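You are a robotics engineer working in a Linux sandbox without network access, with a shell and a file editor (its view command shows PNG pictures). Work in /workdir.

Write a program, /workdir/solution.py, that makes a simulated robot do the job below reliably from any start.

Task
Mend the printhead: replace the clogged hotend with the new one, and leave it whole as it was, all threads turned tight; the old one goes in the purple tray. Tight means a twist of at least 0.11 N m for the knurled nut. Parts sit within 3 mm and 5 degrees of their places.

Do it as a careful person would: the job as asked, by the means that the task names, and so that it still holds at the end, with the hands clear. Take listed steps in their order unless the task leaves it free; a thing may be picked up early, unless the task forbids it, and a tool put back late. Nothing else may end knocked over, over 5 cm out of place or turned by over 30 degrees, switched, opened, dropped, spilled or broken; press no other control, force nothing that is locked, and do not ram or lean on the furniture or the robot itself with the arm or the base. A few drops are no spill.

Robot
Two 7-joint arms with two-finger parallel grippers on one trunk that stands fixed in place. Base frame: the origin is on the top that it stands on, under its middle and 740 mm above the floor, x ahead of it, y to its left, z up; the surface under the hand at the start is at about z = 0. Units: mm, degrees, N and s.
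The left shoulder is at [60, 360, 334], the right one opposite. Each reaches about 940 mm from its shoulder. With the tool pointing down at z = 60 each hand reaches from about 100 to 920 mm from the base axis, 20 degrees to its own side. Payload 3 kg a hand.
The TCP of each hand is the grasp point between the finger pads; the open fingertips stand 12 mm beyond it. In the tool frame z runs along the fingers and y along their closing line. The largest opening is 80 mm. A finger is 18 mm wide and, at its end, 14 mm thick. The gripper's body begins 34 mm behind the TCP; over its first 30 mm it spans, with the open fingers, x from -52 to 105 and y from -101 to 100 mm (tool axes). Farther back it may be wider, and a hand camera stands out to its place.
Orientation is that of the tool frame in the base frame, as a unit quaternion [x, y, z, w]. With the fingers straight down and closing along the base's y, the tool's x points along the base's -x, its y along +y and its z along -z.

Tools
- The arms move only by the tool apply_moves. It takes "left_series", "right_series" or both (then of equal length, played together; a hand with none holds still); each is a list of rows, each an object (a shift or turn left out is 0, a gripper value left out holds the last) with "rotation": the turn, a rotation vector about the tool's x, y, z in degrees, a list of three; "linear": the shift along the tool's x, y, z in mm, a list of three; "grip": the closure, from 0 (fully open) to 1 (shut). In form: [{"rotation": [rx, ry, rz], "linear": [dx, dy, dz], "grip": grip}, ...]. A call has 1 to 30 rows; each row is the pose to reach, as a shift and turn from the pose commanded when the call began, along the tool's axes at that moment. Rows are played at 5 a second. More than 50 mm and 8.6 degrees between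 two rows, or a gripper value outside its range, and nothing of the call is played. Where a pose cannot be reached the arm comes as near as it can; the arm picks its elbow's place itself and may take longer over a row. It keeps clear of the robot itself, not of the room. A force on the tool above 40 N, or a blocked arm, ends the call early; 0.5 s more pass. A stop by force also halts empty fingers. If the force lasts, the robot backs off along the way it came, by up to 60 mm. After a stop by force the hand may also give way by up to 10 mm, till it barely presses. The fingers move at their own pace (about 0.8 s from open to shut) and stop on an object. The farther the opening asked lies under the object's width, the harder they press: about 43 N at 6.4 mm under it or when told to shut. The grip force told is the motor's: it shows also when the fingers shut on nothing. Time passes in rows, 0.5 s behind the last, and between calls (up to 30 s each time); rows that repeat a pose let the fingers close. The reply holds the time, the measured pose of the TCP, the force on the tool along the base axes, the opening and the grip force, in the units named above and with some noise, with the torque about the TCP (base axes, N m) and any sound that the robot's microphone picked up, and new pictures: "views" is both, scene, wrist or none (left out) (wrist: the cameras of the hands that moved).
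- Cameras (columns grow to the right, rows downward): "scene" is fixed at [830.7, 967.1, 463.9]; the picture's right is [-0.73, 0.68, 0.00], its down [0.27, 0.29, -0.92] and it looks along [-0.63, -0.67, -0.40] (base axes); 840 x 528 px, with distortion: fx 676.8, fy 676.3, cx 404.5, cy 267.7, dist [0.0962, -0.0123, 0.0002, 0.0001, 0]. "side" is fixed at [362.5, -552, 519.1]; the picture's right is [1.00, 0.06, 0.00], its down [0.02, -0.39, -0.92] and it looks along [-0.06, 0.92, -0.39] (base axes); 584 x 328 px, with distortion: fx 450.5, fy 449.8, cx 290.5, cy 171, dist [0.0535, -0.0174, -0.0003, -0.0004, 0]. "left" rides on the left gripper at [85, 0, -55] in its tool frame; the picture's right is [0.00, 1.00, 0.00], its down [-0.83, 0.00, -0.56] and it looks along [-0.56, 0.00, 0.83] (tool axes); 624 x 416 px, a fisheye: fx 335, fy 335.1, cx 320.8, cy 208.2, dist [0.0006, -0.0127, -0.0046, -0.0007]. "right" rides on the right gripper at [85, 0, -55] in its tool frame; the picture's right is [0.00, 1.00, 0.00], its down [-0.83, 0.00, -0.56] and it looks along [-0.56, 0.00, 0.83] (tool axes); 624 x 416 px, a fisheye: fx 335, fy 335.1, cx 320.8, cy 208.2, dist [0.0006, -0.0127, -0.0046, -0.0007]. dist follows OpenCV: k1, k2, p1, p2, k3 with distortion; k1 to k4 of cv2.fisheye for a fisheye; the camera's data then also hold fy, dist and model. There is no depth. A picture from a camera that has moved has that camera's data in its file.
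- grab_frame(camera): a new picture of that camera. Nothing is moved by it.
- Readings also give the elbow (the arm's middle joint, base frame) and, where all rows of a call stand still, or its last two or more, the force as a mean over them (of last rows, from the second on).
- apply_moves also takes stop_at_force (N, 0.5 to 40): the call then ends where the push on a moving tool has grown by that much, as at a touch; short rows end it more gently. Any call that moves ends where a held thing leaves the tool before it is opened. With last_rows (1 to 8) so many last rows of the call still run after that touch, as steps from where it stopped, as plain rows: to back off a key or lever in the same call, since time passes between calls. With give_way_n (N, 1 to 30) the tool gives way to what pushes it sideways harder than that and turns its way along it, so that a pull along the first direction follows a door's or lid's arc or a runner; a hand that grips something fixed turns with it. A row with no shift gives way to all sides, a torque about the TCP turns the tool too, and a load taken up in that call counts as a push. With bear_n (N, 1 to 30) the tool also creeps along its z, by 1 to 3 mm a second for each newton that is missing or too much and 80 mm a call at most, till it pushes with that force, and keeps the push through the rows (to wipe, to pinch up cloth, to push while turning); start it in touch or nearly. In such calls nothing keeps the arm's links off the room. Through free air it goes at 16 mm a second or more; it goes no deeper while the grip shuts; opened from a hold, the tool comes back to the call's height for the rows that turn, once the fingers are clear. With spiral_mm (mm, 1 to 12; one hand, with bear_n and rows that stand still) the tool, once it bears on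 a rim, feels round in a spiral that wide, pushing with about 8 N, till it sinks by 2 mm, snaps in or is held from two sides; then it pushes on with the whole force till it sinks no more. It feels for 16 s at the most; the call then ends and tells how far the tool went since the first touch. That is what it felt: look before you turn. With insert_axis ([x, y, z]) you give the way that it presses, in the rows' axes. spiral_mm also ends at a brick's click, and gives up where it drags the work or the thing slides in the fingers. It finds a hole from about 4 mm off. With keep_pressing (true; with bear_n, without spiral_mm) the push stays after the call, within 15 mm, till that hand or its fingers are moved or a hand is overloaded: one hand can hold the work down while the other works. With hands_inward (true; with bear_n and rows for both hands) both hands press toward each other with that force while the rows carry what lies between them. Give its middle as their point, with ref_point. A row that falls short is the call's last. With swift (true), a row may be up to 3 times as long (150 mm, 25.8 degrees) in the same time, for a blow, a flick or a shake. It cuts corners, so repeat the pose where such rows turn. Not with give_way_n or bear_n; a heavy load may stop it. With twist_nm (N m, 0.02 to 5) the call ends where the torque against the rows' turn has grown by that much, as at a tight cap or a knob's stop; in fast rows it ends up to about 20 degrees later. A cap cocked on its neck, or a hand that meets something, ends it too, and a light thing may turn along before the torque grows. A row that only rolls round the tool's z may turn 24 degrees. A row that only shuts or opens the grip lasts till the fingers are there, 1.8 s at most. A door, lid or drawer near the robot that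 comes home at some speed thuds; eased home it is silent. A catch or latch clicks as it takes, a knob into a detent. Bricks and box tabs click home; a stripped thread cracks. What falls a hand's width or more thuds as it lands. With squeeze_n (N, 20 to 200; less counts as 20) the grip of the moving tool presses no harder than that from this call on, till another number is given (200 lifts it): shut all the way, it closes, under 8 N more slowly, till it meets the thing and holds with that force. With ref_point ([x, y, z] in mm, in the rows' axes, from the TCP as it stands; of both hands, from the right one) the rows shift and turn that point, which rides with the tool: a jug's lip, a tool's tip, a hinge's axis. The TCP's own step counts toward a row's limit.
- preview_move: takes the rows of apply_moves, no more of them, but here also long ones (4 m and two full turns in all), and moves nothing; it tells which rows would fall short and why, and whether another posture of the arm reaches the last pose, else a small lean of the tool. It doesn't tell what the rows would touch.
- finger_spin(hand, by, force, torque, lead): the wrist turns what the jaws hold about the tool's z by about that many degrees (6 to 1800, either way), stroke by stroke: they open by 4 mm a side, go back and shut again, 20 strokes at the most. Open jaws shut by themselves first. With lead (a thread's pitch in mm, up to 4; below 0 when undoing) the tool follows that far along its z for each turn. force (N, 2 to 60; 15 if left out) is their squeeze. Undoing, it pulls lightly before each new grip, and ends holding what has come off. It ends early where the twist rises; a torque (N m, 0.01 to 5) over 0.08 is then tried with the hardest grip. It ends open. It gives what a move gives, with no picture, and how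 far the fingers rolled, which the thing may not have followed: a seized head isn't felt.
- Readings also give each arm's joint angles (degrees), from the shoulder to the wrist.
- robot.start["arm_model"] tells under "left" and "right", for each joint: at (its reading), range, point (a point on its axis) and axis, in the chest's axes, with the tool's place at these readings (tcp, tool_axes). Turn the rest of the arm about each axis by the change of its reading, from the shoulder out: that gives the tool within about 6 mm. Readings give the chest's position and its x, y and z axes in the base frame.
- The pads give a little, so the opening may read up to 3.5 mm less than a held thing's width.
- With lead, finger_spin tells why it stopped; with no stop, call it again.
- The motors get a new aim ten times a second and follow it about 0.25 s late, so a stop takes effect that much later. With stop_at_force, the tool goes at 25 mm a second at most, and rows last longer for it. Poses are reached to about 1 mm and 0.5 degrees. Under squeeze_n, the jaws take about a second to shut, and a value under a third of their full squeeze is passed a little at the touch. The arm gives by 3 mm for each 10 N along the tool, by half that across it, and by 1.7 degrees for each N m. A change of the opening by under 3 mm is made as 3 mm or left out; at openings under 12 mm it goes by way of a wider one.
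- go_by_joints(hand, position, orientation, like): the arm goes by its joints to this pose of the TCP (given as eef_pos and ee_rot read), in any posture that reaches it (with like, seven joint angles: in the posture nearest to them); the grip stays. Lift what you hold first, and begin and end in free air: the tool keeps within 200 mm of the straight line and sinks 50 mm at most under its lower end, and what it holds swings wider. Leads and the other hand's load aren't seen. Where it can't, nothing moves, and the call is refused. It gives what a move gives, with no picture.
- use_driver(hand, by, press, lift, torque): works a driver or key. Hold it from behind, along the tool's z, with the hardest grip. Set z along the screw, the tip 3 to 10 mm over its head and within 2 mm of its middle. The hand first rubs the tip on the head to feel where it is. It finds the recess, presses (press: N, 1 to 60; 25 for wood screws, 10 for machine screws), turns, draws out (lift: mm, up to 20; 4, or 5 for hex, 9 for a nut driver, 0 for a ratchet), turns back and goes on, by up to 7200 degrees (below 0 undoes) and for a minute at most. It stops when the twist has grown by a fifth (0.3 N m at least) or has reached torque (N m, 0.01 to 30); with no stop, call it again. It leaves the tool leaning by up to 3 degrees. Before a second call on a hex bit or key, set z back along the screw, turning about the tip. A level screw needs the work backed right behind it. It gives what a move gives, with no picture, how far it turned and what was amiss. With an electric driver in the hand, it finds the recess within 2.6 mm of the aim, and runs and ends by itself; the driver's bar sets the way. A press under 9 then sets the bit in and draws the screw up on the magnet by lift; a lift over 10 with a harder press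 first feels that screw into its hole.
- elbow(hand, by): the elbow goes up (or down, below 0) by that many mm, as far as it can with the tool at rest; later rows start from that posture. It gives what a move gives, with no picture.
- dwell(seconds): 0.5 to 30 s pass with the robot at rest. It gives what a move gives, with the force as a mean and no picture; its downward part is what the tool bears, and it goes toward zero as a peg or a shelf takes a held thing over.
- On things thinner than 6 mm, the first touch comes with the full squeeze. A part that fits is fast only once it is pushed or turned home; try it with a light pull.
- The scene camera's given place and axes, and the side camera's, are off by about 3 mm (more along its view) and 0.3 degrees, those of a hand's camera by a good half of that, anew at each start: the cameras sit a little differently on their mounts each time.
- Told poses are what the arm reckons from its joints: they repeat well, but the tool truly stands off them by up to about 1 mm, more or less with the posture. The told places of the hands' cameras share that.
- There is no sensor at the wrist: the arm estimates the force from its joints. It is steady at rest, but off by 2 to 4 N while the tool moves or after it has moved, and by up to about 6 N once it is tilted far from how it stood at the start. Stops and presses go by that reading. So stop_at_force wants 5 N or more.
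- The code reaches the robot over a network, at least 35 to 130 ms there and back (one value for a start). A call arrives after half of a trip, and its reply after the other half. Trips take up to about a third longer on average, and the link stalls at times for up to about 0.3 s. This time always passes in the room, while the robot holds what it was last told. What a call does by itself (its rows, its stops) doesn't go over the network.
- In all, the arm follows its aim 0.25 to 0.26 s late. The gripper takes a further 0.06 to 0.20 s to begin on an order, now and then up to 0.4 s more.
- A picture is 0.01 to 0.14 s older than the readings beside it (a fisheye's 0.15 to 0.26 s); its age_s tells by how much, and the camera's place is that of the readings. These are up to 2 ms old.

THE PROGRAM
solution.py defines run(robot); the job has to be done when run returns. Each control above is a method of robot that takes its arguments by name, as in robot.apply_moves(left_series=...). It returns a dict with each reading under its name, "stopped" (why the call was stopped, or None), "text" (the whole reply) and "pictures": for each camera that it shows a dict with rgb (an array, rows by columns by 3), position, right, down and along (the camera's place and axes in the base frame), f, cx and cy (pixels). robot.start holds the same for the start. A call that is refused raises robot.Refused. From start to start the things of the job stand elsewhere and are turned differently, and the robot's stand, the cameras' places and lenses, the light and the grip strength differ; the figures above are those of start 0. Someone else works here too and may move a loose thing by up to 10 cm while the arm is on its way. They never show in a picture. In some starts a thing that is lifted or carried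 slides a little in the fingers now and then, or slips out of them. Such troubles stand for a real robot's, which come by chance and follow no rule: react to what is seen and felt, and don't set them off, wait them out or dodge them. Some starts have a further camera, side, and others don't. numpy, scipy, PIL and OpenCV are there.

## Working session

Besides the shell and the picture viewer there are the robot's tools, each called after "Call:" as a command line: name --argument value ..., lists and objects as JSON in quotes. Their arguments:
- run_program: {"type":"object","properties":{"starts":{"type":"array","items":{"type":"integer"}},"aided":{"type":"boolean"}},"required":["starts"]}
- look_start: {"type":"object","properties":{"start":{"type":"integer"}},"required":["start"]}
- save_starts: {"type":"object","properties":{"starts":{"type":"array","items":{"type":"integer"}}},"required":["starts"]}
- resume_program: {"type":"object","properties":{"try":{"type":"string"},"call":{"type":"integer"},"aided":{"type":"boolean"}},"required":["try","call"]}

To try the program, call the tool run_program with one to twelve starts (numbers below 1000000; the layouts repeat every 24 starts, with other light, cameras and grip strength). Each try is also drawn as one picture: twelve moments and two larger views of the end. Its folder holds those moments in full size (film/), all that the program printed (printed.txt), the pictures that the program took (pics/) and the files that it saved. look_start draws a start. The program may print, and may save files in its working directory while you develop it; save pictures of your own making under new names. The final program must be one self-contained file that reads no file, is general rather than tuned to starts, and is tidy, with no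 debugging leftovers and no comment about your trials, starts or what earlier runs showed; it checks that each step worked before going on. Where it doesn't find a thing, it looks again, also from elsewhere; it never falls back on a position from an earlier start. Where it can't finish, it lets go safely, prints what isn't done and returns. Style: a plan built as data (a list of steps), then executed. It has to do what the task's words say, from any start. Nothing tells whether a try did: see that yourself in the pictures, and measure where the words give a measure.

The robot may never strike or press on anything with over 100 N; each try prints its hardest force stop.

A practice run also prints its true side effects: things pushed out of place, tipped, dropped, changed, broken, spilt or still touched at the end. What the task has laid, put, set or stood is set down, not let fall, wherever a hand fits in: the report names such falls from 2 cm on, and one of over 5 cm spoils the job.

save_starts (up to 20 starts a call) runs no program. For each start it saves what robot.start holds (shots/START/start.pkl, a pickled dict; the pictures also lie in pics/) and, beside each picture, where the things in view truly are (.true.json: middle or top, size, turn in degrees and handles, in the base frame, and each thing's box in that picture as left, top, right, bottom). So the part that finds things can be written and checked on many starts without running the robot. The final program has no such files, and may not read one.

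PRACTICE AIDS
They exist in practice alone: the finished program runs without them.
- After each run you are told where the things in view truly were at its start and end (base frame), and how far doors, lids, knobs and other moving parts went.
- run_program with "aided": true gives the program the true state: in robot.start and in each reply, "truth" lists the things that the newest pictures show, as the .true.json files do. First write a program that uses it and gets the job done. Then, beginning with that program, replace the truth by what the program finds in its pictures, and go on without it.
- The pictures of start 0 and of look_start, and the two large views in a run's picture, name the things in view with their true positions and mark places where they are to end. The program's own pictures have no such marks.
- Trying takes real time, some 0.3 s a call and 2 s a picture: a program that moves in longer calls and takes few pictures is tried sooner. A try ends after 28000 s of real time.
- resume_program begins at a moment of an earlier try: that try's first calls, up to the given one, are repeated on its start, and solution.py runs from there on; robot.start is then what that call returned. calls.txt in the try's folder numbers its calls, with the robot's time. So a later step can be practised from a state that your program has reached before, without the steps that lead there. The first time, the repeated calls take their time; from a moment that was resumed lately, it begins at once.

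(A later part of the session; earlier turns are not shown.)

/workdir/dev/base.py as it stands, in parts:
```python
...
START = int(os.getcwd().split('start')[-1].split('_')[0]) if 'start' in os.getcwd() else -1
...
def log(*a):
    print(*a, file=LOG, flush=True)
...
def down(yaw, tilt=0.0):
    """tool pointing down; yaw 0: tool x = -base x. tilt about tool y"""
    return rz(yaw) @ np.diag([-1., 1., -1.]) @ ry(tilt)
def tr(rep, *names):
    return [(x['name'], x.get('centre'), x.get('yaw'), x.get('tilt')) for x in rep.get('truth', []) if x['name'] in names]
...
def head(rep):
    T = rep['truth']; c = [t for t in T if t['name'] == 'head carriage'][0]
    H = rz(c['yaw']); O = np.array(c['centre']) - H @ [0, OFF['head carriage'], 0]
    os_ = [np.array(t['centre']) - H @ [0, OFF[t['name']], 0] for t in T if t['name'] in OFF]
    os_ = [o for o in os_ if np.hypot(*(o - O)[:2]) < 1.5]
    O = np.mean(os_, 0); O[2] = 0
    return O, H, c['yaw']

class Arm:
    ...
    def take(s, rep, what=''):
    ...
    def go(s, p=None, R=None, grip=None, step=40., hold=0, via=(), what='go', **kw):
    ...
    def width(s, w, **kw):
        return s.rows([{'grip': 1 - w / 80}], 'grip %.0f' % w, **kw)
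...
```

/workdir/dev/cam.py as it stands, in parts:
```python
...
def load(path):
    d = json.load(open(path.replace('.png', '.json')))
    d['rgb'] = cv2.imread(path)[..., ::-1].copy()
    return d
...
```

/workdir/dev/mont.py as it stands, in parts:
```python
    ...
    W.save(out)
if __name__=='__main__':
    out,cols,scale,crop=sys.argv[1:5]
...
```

```bash
cd /workdir; grep -v "^\[(" runs/006_start4/log.txt | grep -v "snap\|err" | sed 's/stops so far: 1, the hardest at 40 N//' | cut -c1-330 | tail -n +61; echo; grep -v "^\[(" runs/006_start28/log.txt | grep "stopped\|sound\|heard\|thud" | cut -c1-400;  grep "^\[(" runs/006_start28/log.txt | sed -n '1,10p' | cut -c 1-200
```

```text
 179.5    3s grip 64    [ 599.8 -130.1   14. ] F [-0.5 -1.5  0.1] M [0.22, -0.13, 0.06] w 63.5 0.0 q [-38, 74, 66, 110, -82, 62, 39] 
 180.5    3s go         [ 599.7 -130.7   70.1] F [-0.6 -2.  -0.9] M [0.32, -0.14, -0.04] w 63.5 0.1 q [-42, 71, 72, 113, -78, 66, 39] 
        head [ 573.  -361.8    0. ] 117.0
 181.6    5s go         [ 600.2 -130.2  124.1] F [-0.2 -2.1 -1.9] M [0.27, 0.01, -0.13] w 63.5 0.0 q [-44, 67, 77, 114, -73, 70, 37] right hand out of reach, approached as far as the arm can: row 2 (row 2: the arm would meet the other arm; short by 26.0 mm and 0.0 degrees) 
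 184.8    9s go         [ 572.  -361.8  139.6] F [-0.7 -0.2 -0.9] M [0.29, 0.03, -0.2] w 63.5 0.2 q [-80, 64, 79, 124, -51, 64, 92] 
 187.9   11s go         [ 573.3 -361.5  149.5] F [-0.1 -1.4 -0.2] M [0.21, -0.17, -0.1] w 63.5 0.1 q [-79, 66, 85, 128, -74, 72, 18] 
 188.9    3s go         [ 573.  -362.    77.1] F [-1.8 -1.1 -1.3] M [0.22, -0.28, -0.07] w 63.5 0.0 q [-76, 69, 76, 128, -81, 67, 21] 
 189.9    3s go         [ 572.8 -361.4   72.6] F [-1.2 -1.1 -1.9] M [0.2, -0.18, 0.1] w 63.5 0.1 q [-75, 70, 75, 127, -82, 66, 21] 
 191.1    5s grip 49    [ 572.7 -361.4   72.4] F [-1.4 -0.7 -2.3] M [0.1, -0.29, -0.04] w 52.2 23.0 q [-75, 70, 75, 127, -82, 66, 21] 
 193.8   11s go         [ 573.2 -361.5  121.1] F [-1.  -1.4 -1.2] M [0.15, -0.22, -0.22] w 52.2 23.1 q [-78, 67, 81, 128, -76, 70, 19] 
 195.8    9s go         [ 530.6 -160.9  121.1] F [ 0.2 -2.4  0.5] M [0.23, -0.16, -0.05] w 52.2 23.1 q [-55, 67, 81, 129, -76, 69, 42] right hand out of reach, approached as far as the arm can: row 6 (row 6: the arm would meet the other arm; short by 15.0 mm and 0.0 degrees) 
 196.7    7s go         [ 530.2 -159.3  117. ] F [-0.1 -1.6 -0.7] M [0.28, -0.05, 0.07] w 52.2 23.4 q [-55, 67, 81, 129, -77, 69, 42] right hand out of reach, approached as far as the arm can: row 1 (row 1: the arm would meet the other arm; short by 10.0 mm and 0.0 degrees) 
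 197.7    3s grip 66    [ 530.2 -159.4  117. ] F [-0.2 -1.8 -0.7] M [0.28, -0.05, 0.07] w 66.3 0.0 q [-55, 67, 81, 129, -77, 69, 42] heard: thud 
 198.5    3s go         [ 530.2 -159.4  117. ] F [-0.2 -1.8 -0.6] M [0.3, -0.04, 0.08] w 66.3 0.0 q [-55, 67, 81, 129, -77, 69, 42] right hand out of reach, approached as far as the arm can: row 1 (row 1: the arm would meet the other arm; short by 34.0 mm and 0.0 degrees) 
        head [ 573.1 -361.7    0. ] 117.0
 199.9    6s go         [ 530.2 -159.4  117. ] F [-0.2 -1.8 -0.6] M [0.29, -0.05, 0.07] w 62.3 0.2 q [-55, 67, 81, 129, -77, 69, 42] right hand out of reach, approached as far as the arm can: row 1 (row 1: the arm would meet the other arm; short by 33.0 mm and 0.0 degrees) 
 203.1    8s go         [ 572.6 -362.1  140.3] F [-0.2 -0.4 -0.3] M [0.22, 0.01, -0.08] w 62.3 0.0 q [-80, 66, 80, 123, -53, 67, 94] 
 206.2   10s go         [ 593.5 -350.6  149.8] F [-1.  -1.3 -1.7] M [0.19, -0.2, 0.04] w 62.3 0.1 q [-76, 68, 85, 124, -75, 74, 19] 
 207.2    3s go         [ 594.  -350.6   72.3] F [-1.5 -1.6  0.6] M [0.11, -0.19, 0.11] w 62.3 0.1 q [-72, 72, 76, 123, -82, 69, 20] 
 208.2    3s go         [ 593.7 -351.2   67.8] F [-0.8 -1.   0.3] M [0.06, -0.12, 0.1] w 62.3 0.1 q [-72, 73, 75, 123, -83, 68, 20] 
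 209.4    5s grip 48    [ 593.7 -351.3   68.4] F [-0.4 -1.   0.1] M [0.12, -0.2, 0.06] w 51.3 23.5 q [-72, 72, 75, 123, -83, 68, 20] 
 212.6   13s go         [ 593.1 -351.9  131.4] F [-0.7 -1.2 -1.4] M [0.22, -0.06, -0.12] w 51.1 23.0 q [-75, 69, 82, 125, -76, 72, 19] 
 215.6   12s go         [ 743.  -332.3   76.4] F [-0.9 -0.4 -1.6] M [0.2, -0.22, -0.02] w 51.1 22.7 q [-48, 75, 70, 90, -75, 71, 10] the right forearm leant on something, up to 38 N hardest press of base, trunk or arm so far: 37 N stops so far: 2, the hardest at 40 N stopped in row 7 (right hand): the arm was blocked (forearm on
 217.1    7s go         [ 741.8 -331.3   49.2] F [-0.1 -0.9 -0.3] M [0.14, -0.02, 0.01] w 51.1 22.7 q [-47, 76, 68, 89, -76, 68, 10] the right forearm leant on something, up to 22 N hardest press of base, trunk or arm so far: 37 N stops so far: 3, the hardest at 40 N stopped in row 4 (right hand): the arm was blocked (forearm on
 218.1    4s grip 65    [ 741.7 -331.4   48.8] F [-0.3 -1.  -0.5] M [0.18, -0.05, -0.06] w 65.2 0.1 q [-47, 76, 68, 90, -76, 68, 10] the right forearm leant on something, up to 13 N hardest press of base, trunk or arm so far: 37 N stops so far: 3, the hardest at 40 N
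 218.9    2s go         [ 739.7 -330.8   68.6] F [-0.9 -0.5 -1.6] M [0.19, 0.01, -0.05] w 65.2 0.0 q [-48, 74, 69, 91, -74, 69, 10] the right forearm leant on something, up to 13 N hardest press of base, trunk or arm so far: 37 N stops so far: 3, the hardest at 40 N
        head [ 573.  -361.9    0. ] 117.0
 221.2    6s go         [ 555.1 -370.4  150.5] F [-1.2 -1.3  0.3] M [0.35, -0.09, 0.01] w 62.1 0.0 q [-83, 62, 85, 132, -72, 68, 18] hardest press of base, trunk or arm so far: 37 N stops so far: 3, the hardest at 40 N
 222.3    4s go         [ 555.1 -370.3   72.6] F [-1.1 -0.8 -0.7] M [-0.06, -0.18, 0.13] w 62.1 0.0 q [-78, 65, 74, 131, -80, 62, 20] hardest press of base, trunk or arm so far: 37 N stops so far: 3, the hardest at 40 N
 223.8    3s go         [ 555.2 -370.4   66.8] F [-0.7 -1.2  0.3] M [0.2, -0.05, -0.02] w 62.1 0.0 q [-77, 65, 73, 131, -81, 62, 21] hardest press of base, trunk or arm so far: 37 N stops so far: 3, the hardest at 40 N stopped in row 3 (right hand): the force on the tool changed by as much as was asked; the commanded pose now li
 224.7    2s go         [ 555.6 -371.4   67.8] F [-0.5 -0.9 -0.9] M [0.1, 0.03, 0.01] w 62.1 0.0 q [-78, 65, 73, 131, -81, 62, 20] hardest press of base, trunk or arm so far: 37 N stops so far: 3, the hardest at 40 N
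 225.9    4s grip 48    [ 555.6 -371.3   67.7] F [-0.2 -1.  -0.9] M [0.07, 0.02, 0.01] w 51.4 23.4 q [-78, 65, 73, 131, -81, 62, 20] hardest press of base, trunk or arm so far: 37 N stops so far: 3, the hardest at 40 N
 229.3   15s go         [ 554.7 -371.1  131.7] F [-0.6 -1.  -1.8] M [0.2, -0.18, -0.12] w 51.4 24.0 q [-82, 62, 82, 132, -73, 66, 18] hardest press of base, trunk or arm so far: 37 N stops so far: 3, the hardest at 40 N
 231.6    9s go         [ 680.1 -410.    47.5] F [-1.1  0.  -1.4] M [0.05, -0.17, 0.06] w 51.4 23.1 q [-63, 73, 68, 104, -77, 66, 8] hardest press of base, trunk or arm so far: 37 N stops so far: 3, the hardest at 40 N
 232.7    5s go         [ 679.8 -409.5   22.6] F [-2.5 -0.5  4.8] M [0.18, -0.17, 0.16] w 51.4 24.0 q [-61, 74, 66, 103, -78, 64, 8] hardest press of base, trunk or arm so far: 37 N stops so far: 3, the hardest at 40 N
 233.9    3s grip 65    [ 679.8 -409.8   22.5] F [-0.2 -0.8 -0.1] M [0.16, -0.02, 0.18] w 65.5 0.0 q [-61, 74, 66, 103, -78, 64, 8] hardest press of base, trunk or arm so far: 37 N stops so far: 3, the hardest at 40 N
 234.9    2s go         [ 680.7 -411.    71. ] F [-0.2 -1.9 -1.3] M [0.18, -0.03, -0.15] w 65.5 0.0 q [-64, 71, 70, 105, -75, 67, 8] hardest press of base, trunk or arm so far: 37 N stops so far: 3, the hardest at 40 N
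        head [ 573.1 -361.8    0. ] 117.0
 236.7    6s go         [ 572.2 -362.2  134.1] F [-0.2 -1.2 -1.2] M [0.34, -0.07, -0.01] w 30.4 0.2 q [-79, 62, 82, 129, -73, 67, 18] hardest press of base, trunk or arm so far: 37 N stops so far: 3, the hardest at 40 N
 238.2    5s go         [ 582.3 -356.4  125.8] F [ 0.1 -1.8 -1.7] M [0.15, 0.07, -0.09] w 30.4 0.1 q [-58, 60, 74, 110, -59, 91, 14] hardest press of base, trunk or arm so far: 37 N stops so far: 3, the hardest at 40 N
 241.3    8s go         [ 572.7 -361.6  124.4] F [-0.7 -0.8 -1.1] M [0.25, -0.04, -0.24] w 30.4 0.0 q [-79, 72, 84, 128, -80, 74, -71] hardest press of base, trunk or arm so far: 37 N stops so far: 3, the hardest at 40 N
 244.2    7s go         [ 573.3 -362.3  125. ] F [-0.8 -1.1 -0.7] M [0.04, -0.1, -0.15] w 30.4 0.2 q [-78, 66, 81, 128, -75, 69, 19] hardest press of base, trunk or arm so far: 37 N stops so far: 3, the hardest at 40 N
 245.2    3s go         [ 573.1 -361.    71.5] F [-0.9 -0.3 -0.7] M [0.11, -0.16, 0.06] w 30.4 0.0 q [-75, 68, 74, 127, -81, 65, 21] hardest press of base, trunk or arm so far: 37 N stops so far: 3, the hardest at 40 N
 247.4    6s go         [ 573.3 -362.    60.4] F [-0.6 -0.6  0. ] M [0.22, 0.1, 0.17] w 30.4 0.0 q [-74, 68, 73, 127, -82, 64, 21] hardest press of base, trunk or arm so far: 37 N stops so far: 3, the hardest at 40 N stopped in row 8 (right hand): the force on the tool changed by as much as was asked; the commanded pose now lies
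 248.6    6s go         [ 573.3 -362.   125.6] F [-0.2 -1.1 -2. ] M [0.18, 0.04, -0.14] w 30.4 0.1 q [-78, 65, 81, 129, -75, 68, 19] hardest press of base, trunk or arm so far: 37 N stops so far: 3, the hardest at 40 N

 162.2   28s go         [ 480.  -279.8   28.9] F [0.3 1.4 1.3] M [-0.01, -0.19, -0.01] w 49.2 25.9 q [-4, 22, 10, 148, -25, 10, 3] stops so far: 1, the hardest at 40 N stopped in row 2 (right hand): the force on the tool passed its limit at 40 N (the readings are from after the stop); the commanded pose is now the measured one
 175.3    4s grip 64    [ 587.8 -241.4  121.1] F [-0.4  0.8  1.3] M [0.06, -0.1, -0.03] w 63.4 0.1 q [-8, 20, 20, 129, -12, 33, -7] heard: thud stops so far: 1, the hardest at 40 N
 220.0    4s go         [ 554.5 -372.3   66.7] F [0.  0.6 1.4] M [0.03, -0.12, 0.06] w 62.0 0.0 q [-16, 21, 13, 138, -14, 22, -20] stops so far: 1, the hardest at 40 N stopped in row 3 (right hand): the force on the tool changed by as much as was asked; the commanded pose now lies on the row's line, as far along as the tool got
 244.0    5s go         [ 573.  -362.7   59.4] F [0.1 1.1 1.2] M [0.1, -0.04, 0.13] w 30.4 0.1 q [-14, 24, 12, 134, -13, 23, -19] stops so far: 1, the hardest at 40 N stopped in row 9 (right hand): the force on the tool changed by as much as was asked; the commanded pose now lies on the row's line, as far along as the tool got
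[('head carriage', [551.0, -374.0, 51.0], 118.0, 0), ('knurled nut', [564.0, -390.0, 98.0], 118.0, 0), ('knurled nut', [581.0, -336.0, 98.0], 35.0, 0)]
[('head carriage', [551.0, -374.0, 51.0], 118.0, 0), ('knurled nut', [564.0, -390.0, 98.0], 118.0, 0), ('knurled nut', [580.0, -336.0, 99.0], -37.0, 0)]
[('head carriage', [551.0, -374.0, 51.0], 118.0, 0), ('knurled nut', [564.0, -390.0, 98.0], 118.0, 0), ('knurled nut', [580.0, -335.0, 100.0], -113.0, 0)]
[('head carriage', [551.0, -374.0, 51.0], 118.0, 0), ('knurled nut', [564.0, -390.0, 98.0], 118.0, 0), ('knurled nut', [580.0, -335.0, 100.0], 172.0, 0)]
[('head carriage', [551.0, -374.0, 51.0], 118.0, 0), ('knurled nut', [564.0, -390.0, 98.0], 118.0, 0), ('knurled nut', [580.0, -335.0, 101.0], 96.0, 0)]
[('head carriage', [551.0, -374.0, 51.0], 118.0, 0), ('knurled nut', [564.0, -390.0, 98.0], 118.0, 0), ('knurled nut', [580.0, -335.0, 101.0], 24.0, 0)]
[('head carriage', [551.0, -374.0, 51.0], 118.0, 0), ('knurled nut', [564.0, -390.0, 98.0], 118.0, 0), ('knurled nut', [580.0, -335.0, 102.0], -58.0, 0)]
[('head carriage', [551.0, -374.0, 51.0], 118.0, 0), ('knurled nut', [564.0, -390.0, 98.0], 118.0, 0), ('knurled nut', [581.0, -336.0, 102.0], -133.0, 0)]
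[('head carriage', [551.0, -374.0, 51.0], 118.0, 0), ('knurled nut', [564.0, -390.0, 98.0], 118.0, 0), ('knurled nut', [581.0, -336.0, 103.0], 155.0, 1)]
[('head carriage', [551.0, -374.0, 51.0], 118.0, 0), ('knurled nut', [564.0, -390.0, 98.0], 118.0, 0), ('knurled nut', [580.0, -336.0, 118.0], 155.0, 1)]
```

```bash
cd /workdir; cat > dev/shots.py <<'EOF'
import sys,pickle,cv2,numpy as np
def shot(run,name): return pickle.load(open(f'/workdir/runs/{run}/shot_{name}.pkl','rb'))
def sheet(ims,names,cols,out='/tmp/m.png'):
    ims=[np.ascontiguousarray(i) for i in ims]
    for i,n in zip(ims,names): cv2.putText(i,str(n),(4,16),0,0.55,(255,255,0),1)
    h=max(i.shape[0] for i in ims); w=max(i.shape[1] for i in ims)
    W=np.zeros((h*((len(ims)+cols-1)//cols),w*cols,3),np.uint8)
    for k,i in enumerate(ims): W[k//cols*h:k//cols*h+i.shape[0],k%cols*w:k%cols*w+i.shape[1]]=i
    cv2.imwrite(out,W[...,::-1])
def gam(im,g=0.65): return (255*(im/255.)**g).astype(np.uint8)
if __name__=='__main__':
    run,cols,sc,crop=sys.argv[1:5]; x0,y0,x1,y1=map(int,crop.split(','))
    names=sys.argv[5:]
    ims=[cv2.resize(gam(shot(n.split(':')[0] if ':' in n else run,n.split(':')[-1])['pic']['rgb'][y0:y1,x0:x1]),None,fx=float(sc),fy=float(sc),interpolation=cv2.INTER_CUBIC) for n in names]
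    sheet(ims,names,int(cols))
EOF
python3 dev/shots.py 006_start4 3 2 190,60,450,330 fan_top shroud_top duct_top duct_top2 clamp_top hot0 hot1 hot2 shroud_top2
```

```text
(no output)
```

View /tmp/m.png

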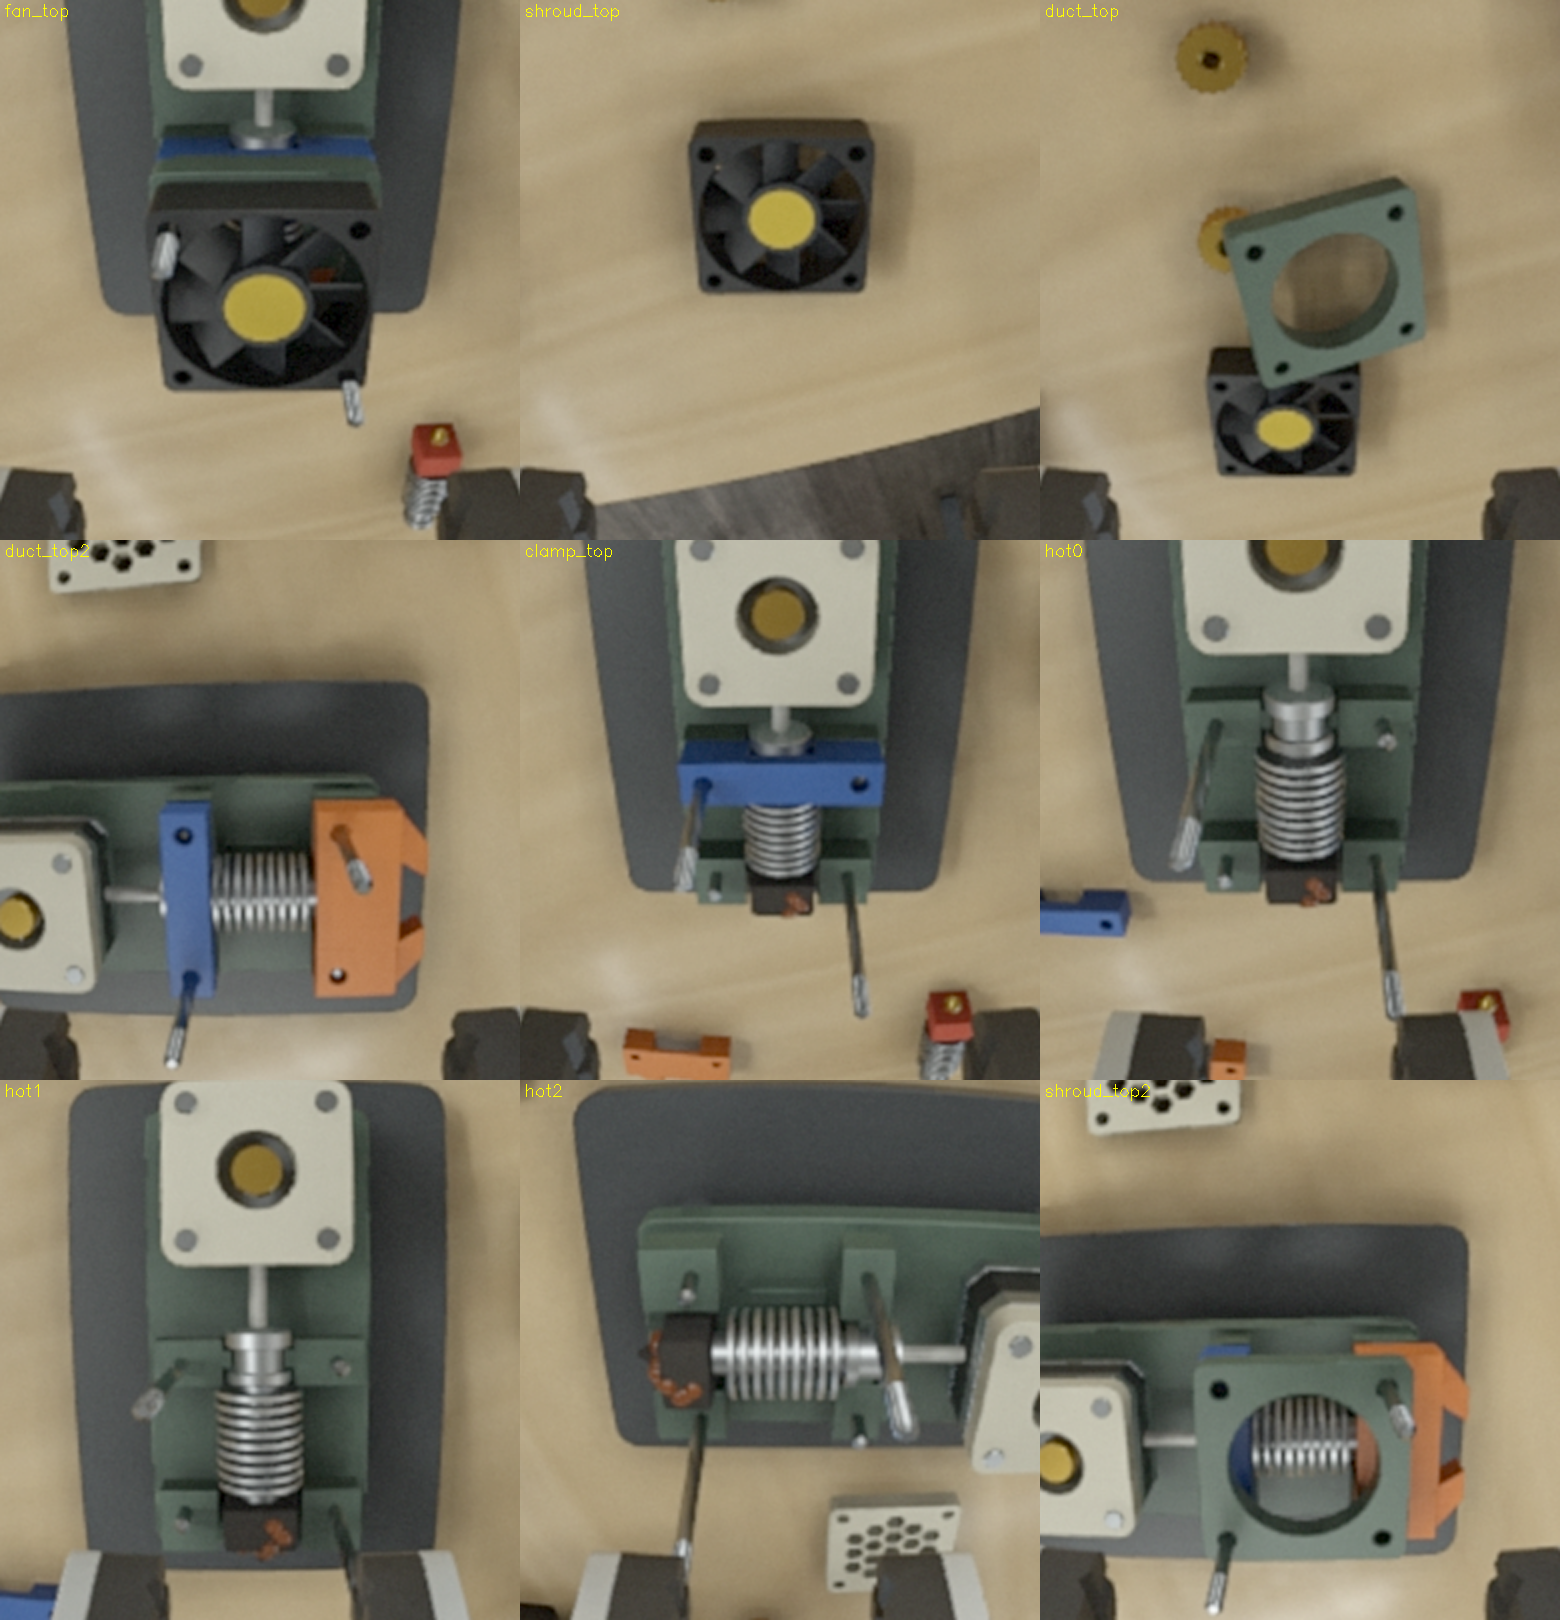

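```bash
cd /workdir; python3 dev/shots.py 006_start28 4 1.4 170,190,470,416 nut0_open nut0_lifted nut0_held nut0_parked grille_grip grille_lifted grille_held grille_parked fan_lifted shroud_lifted shroud_held shroud_parked duct_grip duct_lifted duct_held duct_parked clamp_grip clamp_lifted clamp_held probe
```

```text
(no output)
```

View /tmp/m.png

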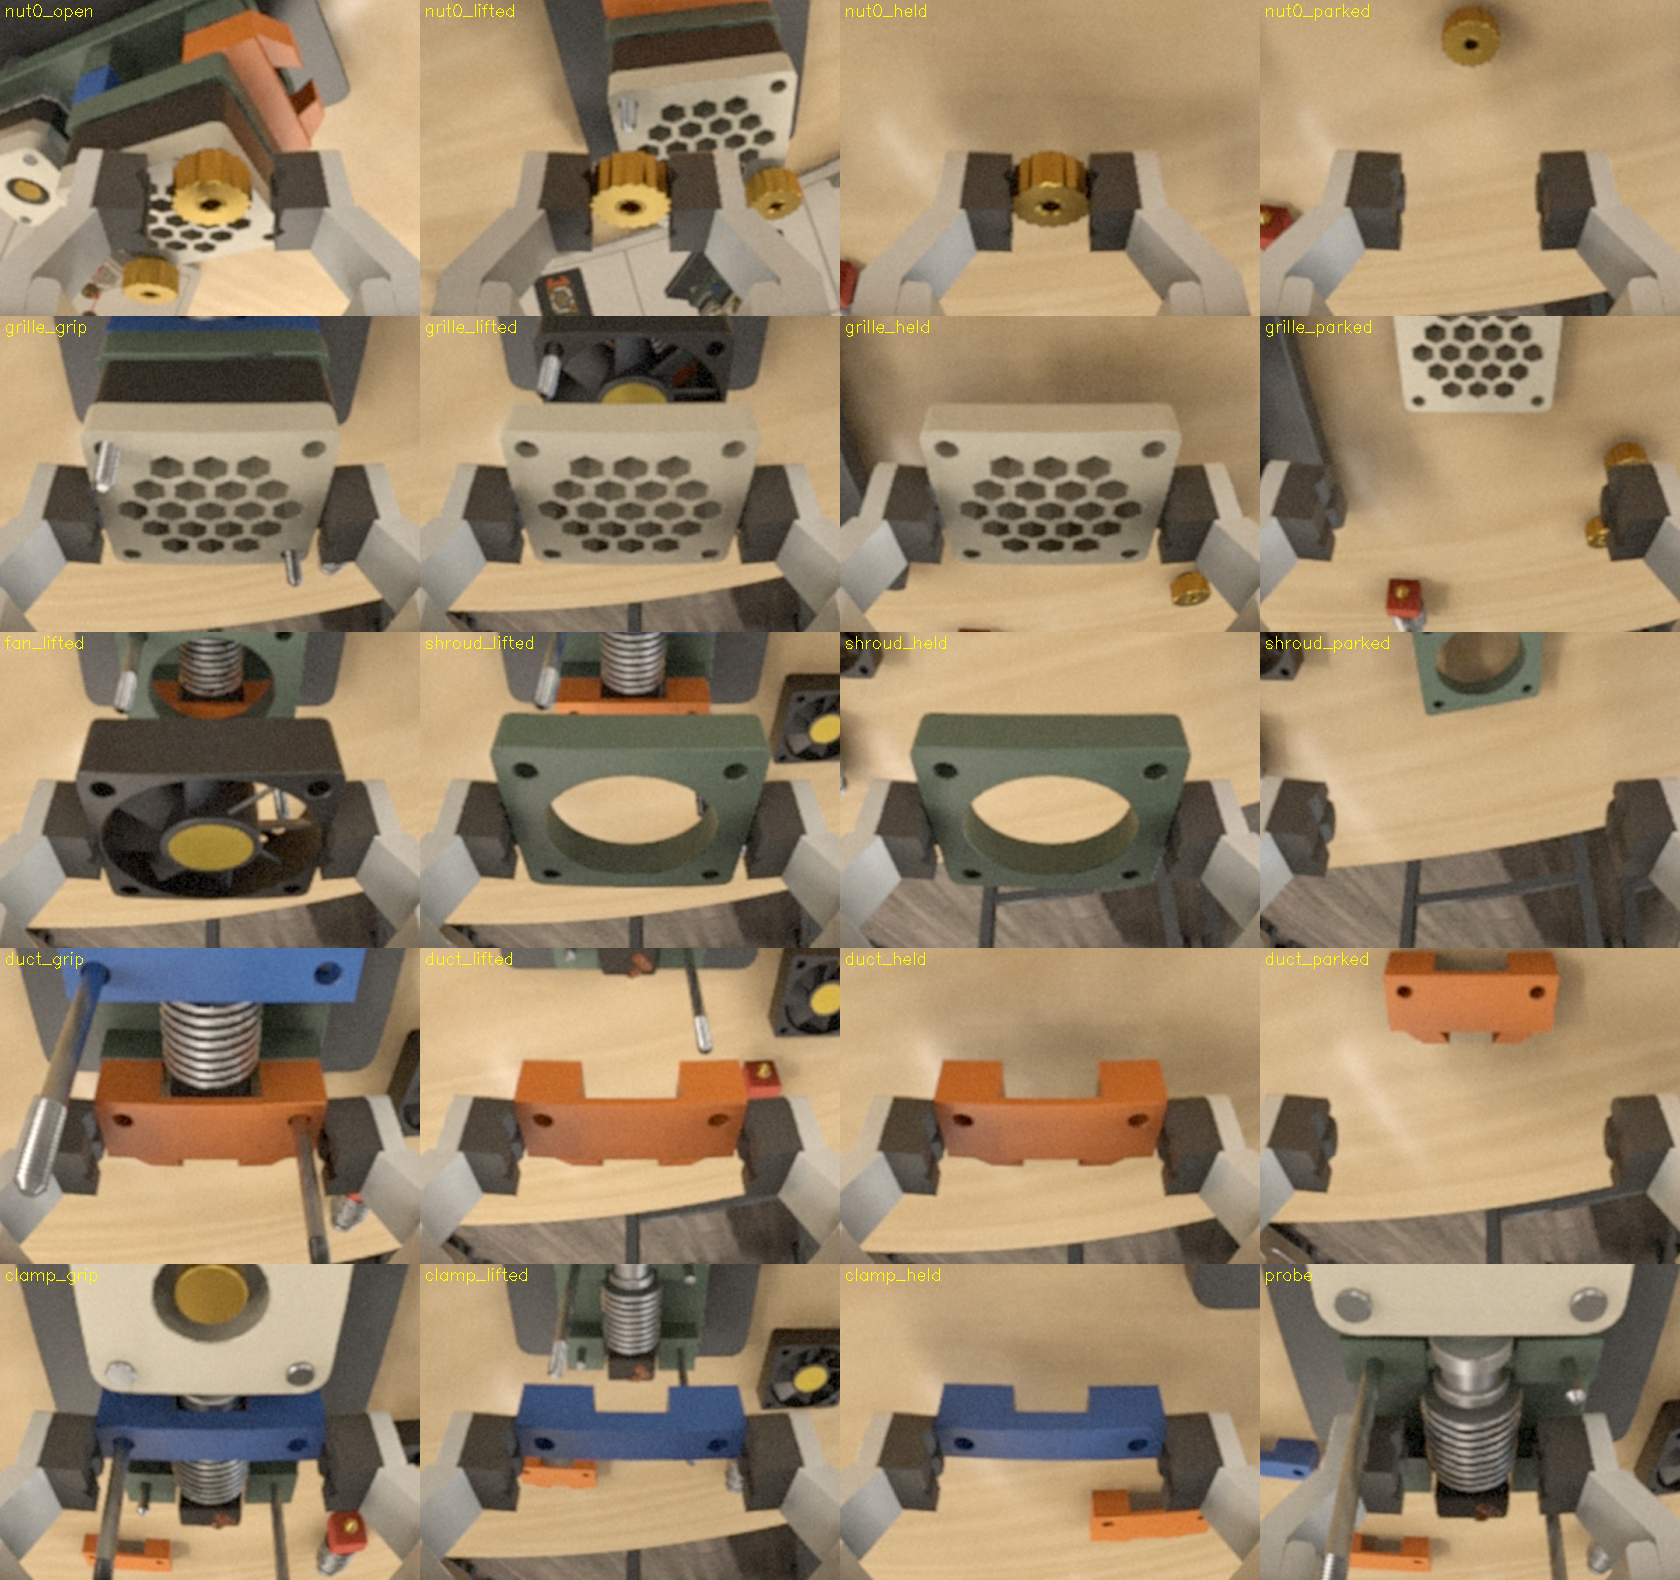

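```bash
cd /workdir; cat > dev/e5.py <<'EOF'
def run(robot):
    var = START // 24 % 4
    a = Arm(robot, 'right')
    O, H, yaw = head(robot.start)
    W = lambda x, y, z: O + H @ np.array([x, y, z], float)
    def T(): log('        ', [(t[2], t[3]) + tuple(t[1]) for t in tr(a.rep, 'head carriage', 'knurled nut')][::2])
    def roll(deg, step=24, hold=0, grip=None, dz=0, **kw):
        n = int(np.ceil(abs(deg) / step))
        rows = [{'rotation': [0, 0, deg * (i + 1) / n], 'linear': [0, 0, (0.7 * deg / 360 + dz) * (i + 1) / n]} for i in range(n)]
        rows += [dict(rows[-1])] * hold
        if grip: rows = [{'grip': 1 - grip / 80}] + rows
        a.rows(rows, 'roll %d' % deg, **kw); T()
    a.go(W(20, -20, 130), down(yaw - 90), via=[([381, -557, 360], a.R), (W(20, -20, 340), down(yaw - 90))], grip=1 - 26 / 80)
    a.go(W(20, -20, 105.5), step=15); T()
    if var == 0:
        a.width(15)
        for k in range(6): roll(-3, hold=2)
        roll(-30)
        roll(20)
        for k in range(22): roll(4, hold=2)
    if var == 1:
        roll(-100, grip=15); a.width(26)
        for tq in (0.15, 0.15, 0.22, 0.3):
            a.take(robot.finger_spin(hand='right', by=200 if tq < 0.2 else 90, lead=0.7, force=15, torque=tq), 'spin %.2f' % tq); T()
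    if var == 2:
        roll(-100, grip=15)
        roll(150, step=6, twist_nm=0.08)
        roll(40, step=2, twist_nm=0.08)
        a.width(26); T(); roll(-100)
        a.width(15)
        roll(60, step=2, twist_nm=0.15)
        a.width(26); T()
        a.width(15); roll(-60, step=2, twist_nm=0.05); roll(-30, step=2)
    if var == 3:
        roll(-100, grip=15)
        roll(80)
        a.width(12)
        for k in range(8): roll(10, step=5, bear_n=12); 
        a.width(26); T()
    print('done', a.rep['clock'])
EOF
cat dev/base.py dev/e5.py > solution.py
```

```text
(no output)
```

Call:
run_program --starts '[4,28,52,76]' --aided true

```text
start 4: the program ran to its end; ended at 42 s after 33 calls; force stops 0; side effects: wh nut1 is still touched; picture: runs/007_start4/film.png
truly, at the start (base frame, mm): head carriage middle [551.0, -374.0, 51.0], turned 118.0 degrees; new hotend middle [669.0, -227.0, 11.0], turned -63.0 degrees; neck clamp middle [555.0, -372.0, 52.0], turned 118.0 degrees; cooling duct middle [598.0, -349.0, 52.0], turned 118.0 degrees; fan shroud middle [572.0, -363.0, 64.0], turned 118.0 degrees; head fan middle [572.0, -363.0, 76.0], turned 118.0 degrees; fan grille middle [572.0, -363.0, 88.0], turned 118.0 degrees; knurled nut middle [564.0, -390.0, 98.0], turned 118.0 degrees; knurled nut middle [581.0, -336.0, 98.0], turned 118.0 degrees; clogged hotend middle [576.0, -361.0, 45.0], turned 118.0 degrees; purple tray top [378.0, -81.0, 4.0], turned 132.0 degrees; leaflet middle [360.0, -526.0, 133.0], turned 142.0 degrees; purple tray middle [378.0, -81.0, 14.0], turned 132.0 degrees; sun gear middle [195.0, -293.0, 19.0], turned 131.0 degrees
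truly, at the end (base frame, mm): head carriage middle [551.0, -374.0, 51.0], turned 118.0 degrees; new hotend middle [669.0, -227.0, 11.0], turned -63.0 degrees; neck clamp middle [555.0, -372.0, 52.0], turned 118.0 degrees; cooling duct middle [598.0, -349.0, 52.0], turned 118.0 degrees; fan shroud middle [572.0, -363.0, 64.0], turned 118.0 degrees; head fan middle [572.0, -363.0, 76.0], turned 118.0 degrees; fan grille middle [572.0, -363.0, 88.0], turned 118.0 degrees; knurled nut middle [564.0, -390.0, 98.0], turned 118.0 degrees; knurled nut middle [581.0, -336.0, 98.0], turned 106.0 degrees; clogged hotend middle [576.0, -361.0, 45.0], turned 118.0 degrees; purple tray top [378.0, -81.0, 4.0], turned 132.0 degrees; leaflet middle [360.0, -526.0, 133.0], turned 142.0 degrees; purple tray middle [378.0, -81.0, 14.0], turned 132.0 degrees; sun gear middle [195.0, -293.0, 19.0], turned 131.0 degrees
done 41.6

start 28: the program ran to its end; ended at 70 s after 8 calls; force stops 0; side effects: none; picture: runs/007_start28/film.png
truly, at the start (base frame, mm): head carriage middle [551.0, -374.0, 51.0], turned 118.0 degrees; new hotend middle [669.0, -227.0, 11.0], turned -63.0 degrees; neck clamp middle [555.0, -372.0, 52.0], turned 118.0 degrees; cooling duct middle [598.0, -349.0, 52.0], turned 118.0 degrees; fan shroud middle [572.0, -363.0, 64.0], turned 118.0 degrees; head fan middle [572.0, -363.0, 76.0], turned 118.0 degrees; fan grille middle [572.0, -363.0, 88.0], turned 118.0 degrees; knurled nut middle [564.0, -390.0, 98.0], turned 118.0 degrees; knurled nut middle [581.0, -336.0, 98.0], turned 118.0 degrees; clogged hotend middle [576.0, -361.0, 45.0], turned 118.0 degrees; purple tray top [378.0, -81.0, 4.0], turned 132.0 degrees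; leaflet middle [360.0, -526.0, 133.0], turned 142.0 degrees; purple tray middle [378.0, -81.0, 14.0], turned 132.0 degrees; sun gear middle [195.0, -293.0, 19.0], turned 131.0 degrees
truly, at the end (base frame, mm): head carriage middle [551.0, -373.0, 51.0], turned 119.0 degrees; new hotend middle [669.0, -227.0, 11.0], turned -63.0 degrees; neck clamp middle [554.0, -371.0, 52.0], turned 119.0 degrees; cooling duct middle [597.0, -348.0, 52.0], turned 119.0 degrees; fan shroud middle [572.0, -362.0, 64.0], turned 119.0 degrees; head fan middle [572.0, -362.0, 76.0], turned 119.0 degrees; fan grille middle [572.0, -362.0, 88.0], turned 119.0 degrees; knurled nut middle [564.0, -389.0, 98.0], turned 119.0 degrees; knurled nut middle [580.0, -334.0, 98.0], turned 105.0 degrees; clogged hotend middle [575.0, -360.0, 45.0], turned 119.0 degrees; purple tray top [378.0, -81.0, 4.0], turned 132.0 degrees; leaflet middle [360.0, -526.0, 133.0], turned 142.0 degrees; purple tray middle [378.0, -81.0, 14.0], turned 132.0 degrees; sun gear middle [195.0, -293.0, 19.0], turned 131.0 degrees
done 70.0

start 52: the program ran to its end; ended at 31 s after 13 calls; force stops 0; side effects: wh nut1 is still touched; picture: runs/007_start52/film.png
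truly, at the start (base frame, mm): head carriage middle [551.0, -374.0, 51.0], turned 118.0 degrees; new hotend middle [669.0, -227.0, 11.0], turned -63.0 degrees; neck clamp middle [555.0, -372.0, 52.0], turned 118.0 degrees; cooling duct middle [598.0, -349.0, 52.0], turned 118.0 degrees; fan shroud middle [572.0, -363.0, 64.0], turned 118.0 degrees; head fan middle [572.0, -363.0, 76.0], turned 118.0 degrees; fan grille middle [572.0, -363.0, 88.0], turned 118.0 degrees; knurled nut middle [564.0, -390.0, 98.0], turned 118.0 degrees; knurled nut middle [581.0, -336.0, 98.0], turned 118.0 degrees; clogged hotend middle [576.0, -361.0, 45.0], turned 118.0 degrees; purple tray top [378.0, -81.0, 4.0], turned 132.0 degrees; leaflet middle [360.0, -526.0, 133.0], turned 142.0 degrees; purple tray middle [378.0, -81.0, 14.0], turned 132.0 degrees; sun gear middle [195.0, -293.0, 19.0], turned 131.0 degrees
truly, at the end (base frame, mm): head carriage middle [551.0, -374.0, 51.0], turned 118.0 degrees; new hotend middle [669.0, -227.0, 11.0], turned -63.0 degrees; neck clamp middle [555.0, -372.0, 52.0], turned 118.0 degrees; cooling duct middle [598.0, -349.0, 52.0], turned 118.0 degrees; fan shroud middle [572.0, -363.0, 64.0], turned 118.0 degrees; head fan middle [573.0, -363.0, 76.0], turned 118.0 degrees; fan grille middle [573.0, -363.0, 88.0], turned 118.0 degrees; knurled nut middle [564.0, -390.0, 98.0], turned 118.0 degrees; knurled nut middle [581.0, -336.0, 98.0], turned 158.0 degrees; clogged hotend middle [576.0, -361.0, 45.0], turned 118.0 degrees; purple tray top [378.0, -81.0, 4.0], turned 132.0 degrees; leaflet middle [360.0, -526.0, 133.0], turned 142.0 degrees; purple tray middle [378.0, -81.0, 14.0], turned 132.0 degrees; sun gear middle [195.0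, -293.0, 19.0], turned 131.0 degrees
done 30.7

start 76: the program ran to its end; ended at 20 s after 14 calls; force stops 0; side effects: none; picture: runs/007_start76/film.png
truly, at the start (base frame, mm): head carriage middle [551.0, -374.0, 51.0], turned 118.0 degrees; new hotend middle [669.0, -227.0, 11.0], turned -63.0 degrees; neck clamp middle [555.0, -372.0, 52.0], turned 118.0 degrees; cooling duct middle [598.0, -349.0, 52.0], turned 118.0 degrees; fan shroud middle [572.0, -363.0, 64.0], turned 118.0 degrees; head fan middle [572.0, -363.0, 76.0], turned 118.0 degrees; fan grille middle [572.0, -363.0, 88.0], turned 118.0 degrees; knurled nut middle [564.0, -390.0, 98.0], turned 118.0 degrees; knurled nut middle [581.0, -336.0, 98.0], turned 118.0 degrees; clogged hotend middle [576.0, -361.0, 45.0], turned 118.0 degrees; purple tray top [378.0, -81.0, 4.0], turned 132.0 degrees; leaflet middle [360.0, -526.0, 133.0], turned 142.0 degrees; purple tray middle [378.0, -81.0, 14.0], turned 132.0 degrees
truly, at the end (base frame, mm): head carriage middle [551.0, -374.0, 51.0], turned 118.0 degrees; new hotend middle [669.0, -227.0, 11.0], turned -63.0 degrees; neck clamp middle [555.0, -372.0, 52.0], turned 118.0 degrees; cooling duct middle [598.0, -349.0, 52.0], turned 118.0 degrees; fan shroud middle [572.0, -363.0, 64.0], turned 118.0 degrees; head fan middle [572.0, -363.0, 76.0], turned 118.0 degrees; fan grille middle [572.0, -363.0, 88.0], turned 118.0 degrees; knurled nut middle [564.0, -390.0, 98.0], turned 118.0 degrees; knurled nut middle [581.0, -335.0, 98.0], turned 83.0 degrees; clogged hotend middle [575.0, -361.0, 45.0], turned 118.0 degrees; purple tray top [378.0, -81.0, 4.0], turned 132.0 degrees; leaflet middle [360.0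, -526.0, 133.0], turned 142.0 degrees; purple tray middle [378.0, -81.0, 14.0], turned 132.0 degrees; sun gear middle [195.0, -293.0, 19.0], turned 131.0 degrees
done 19.8
```

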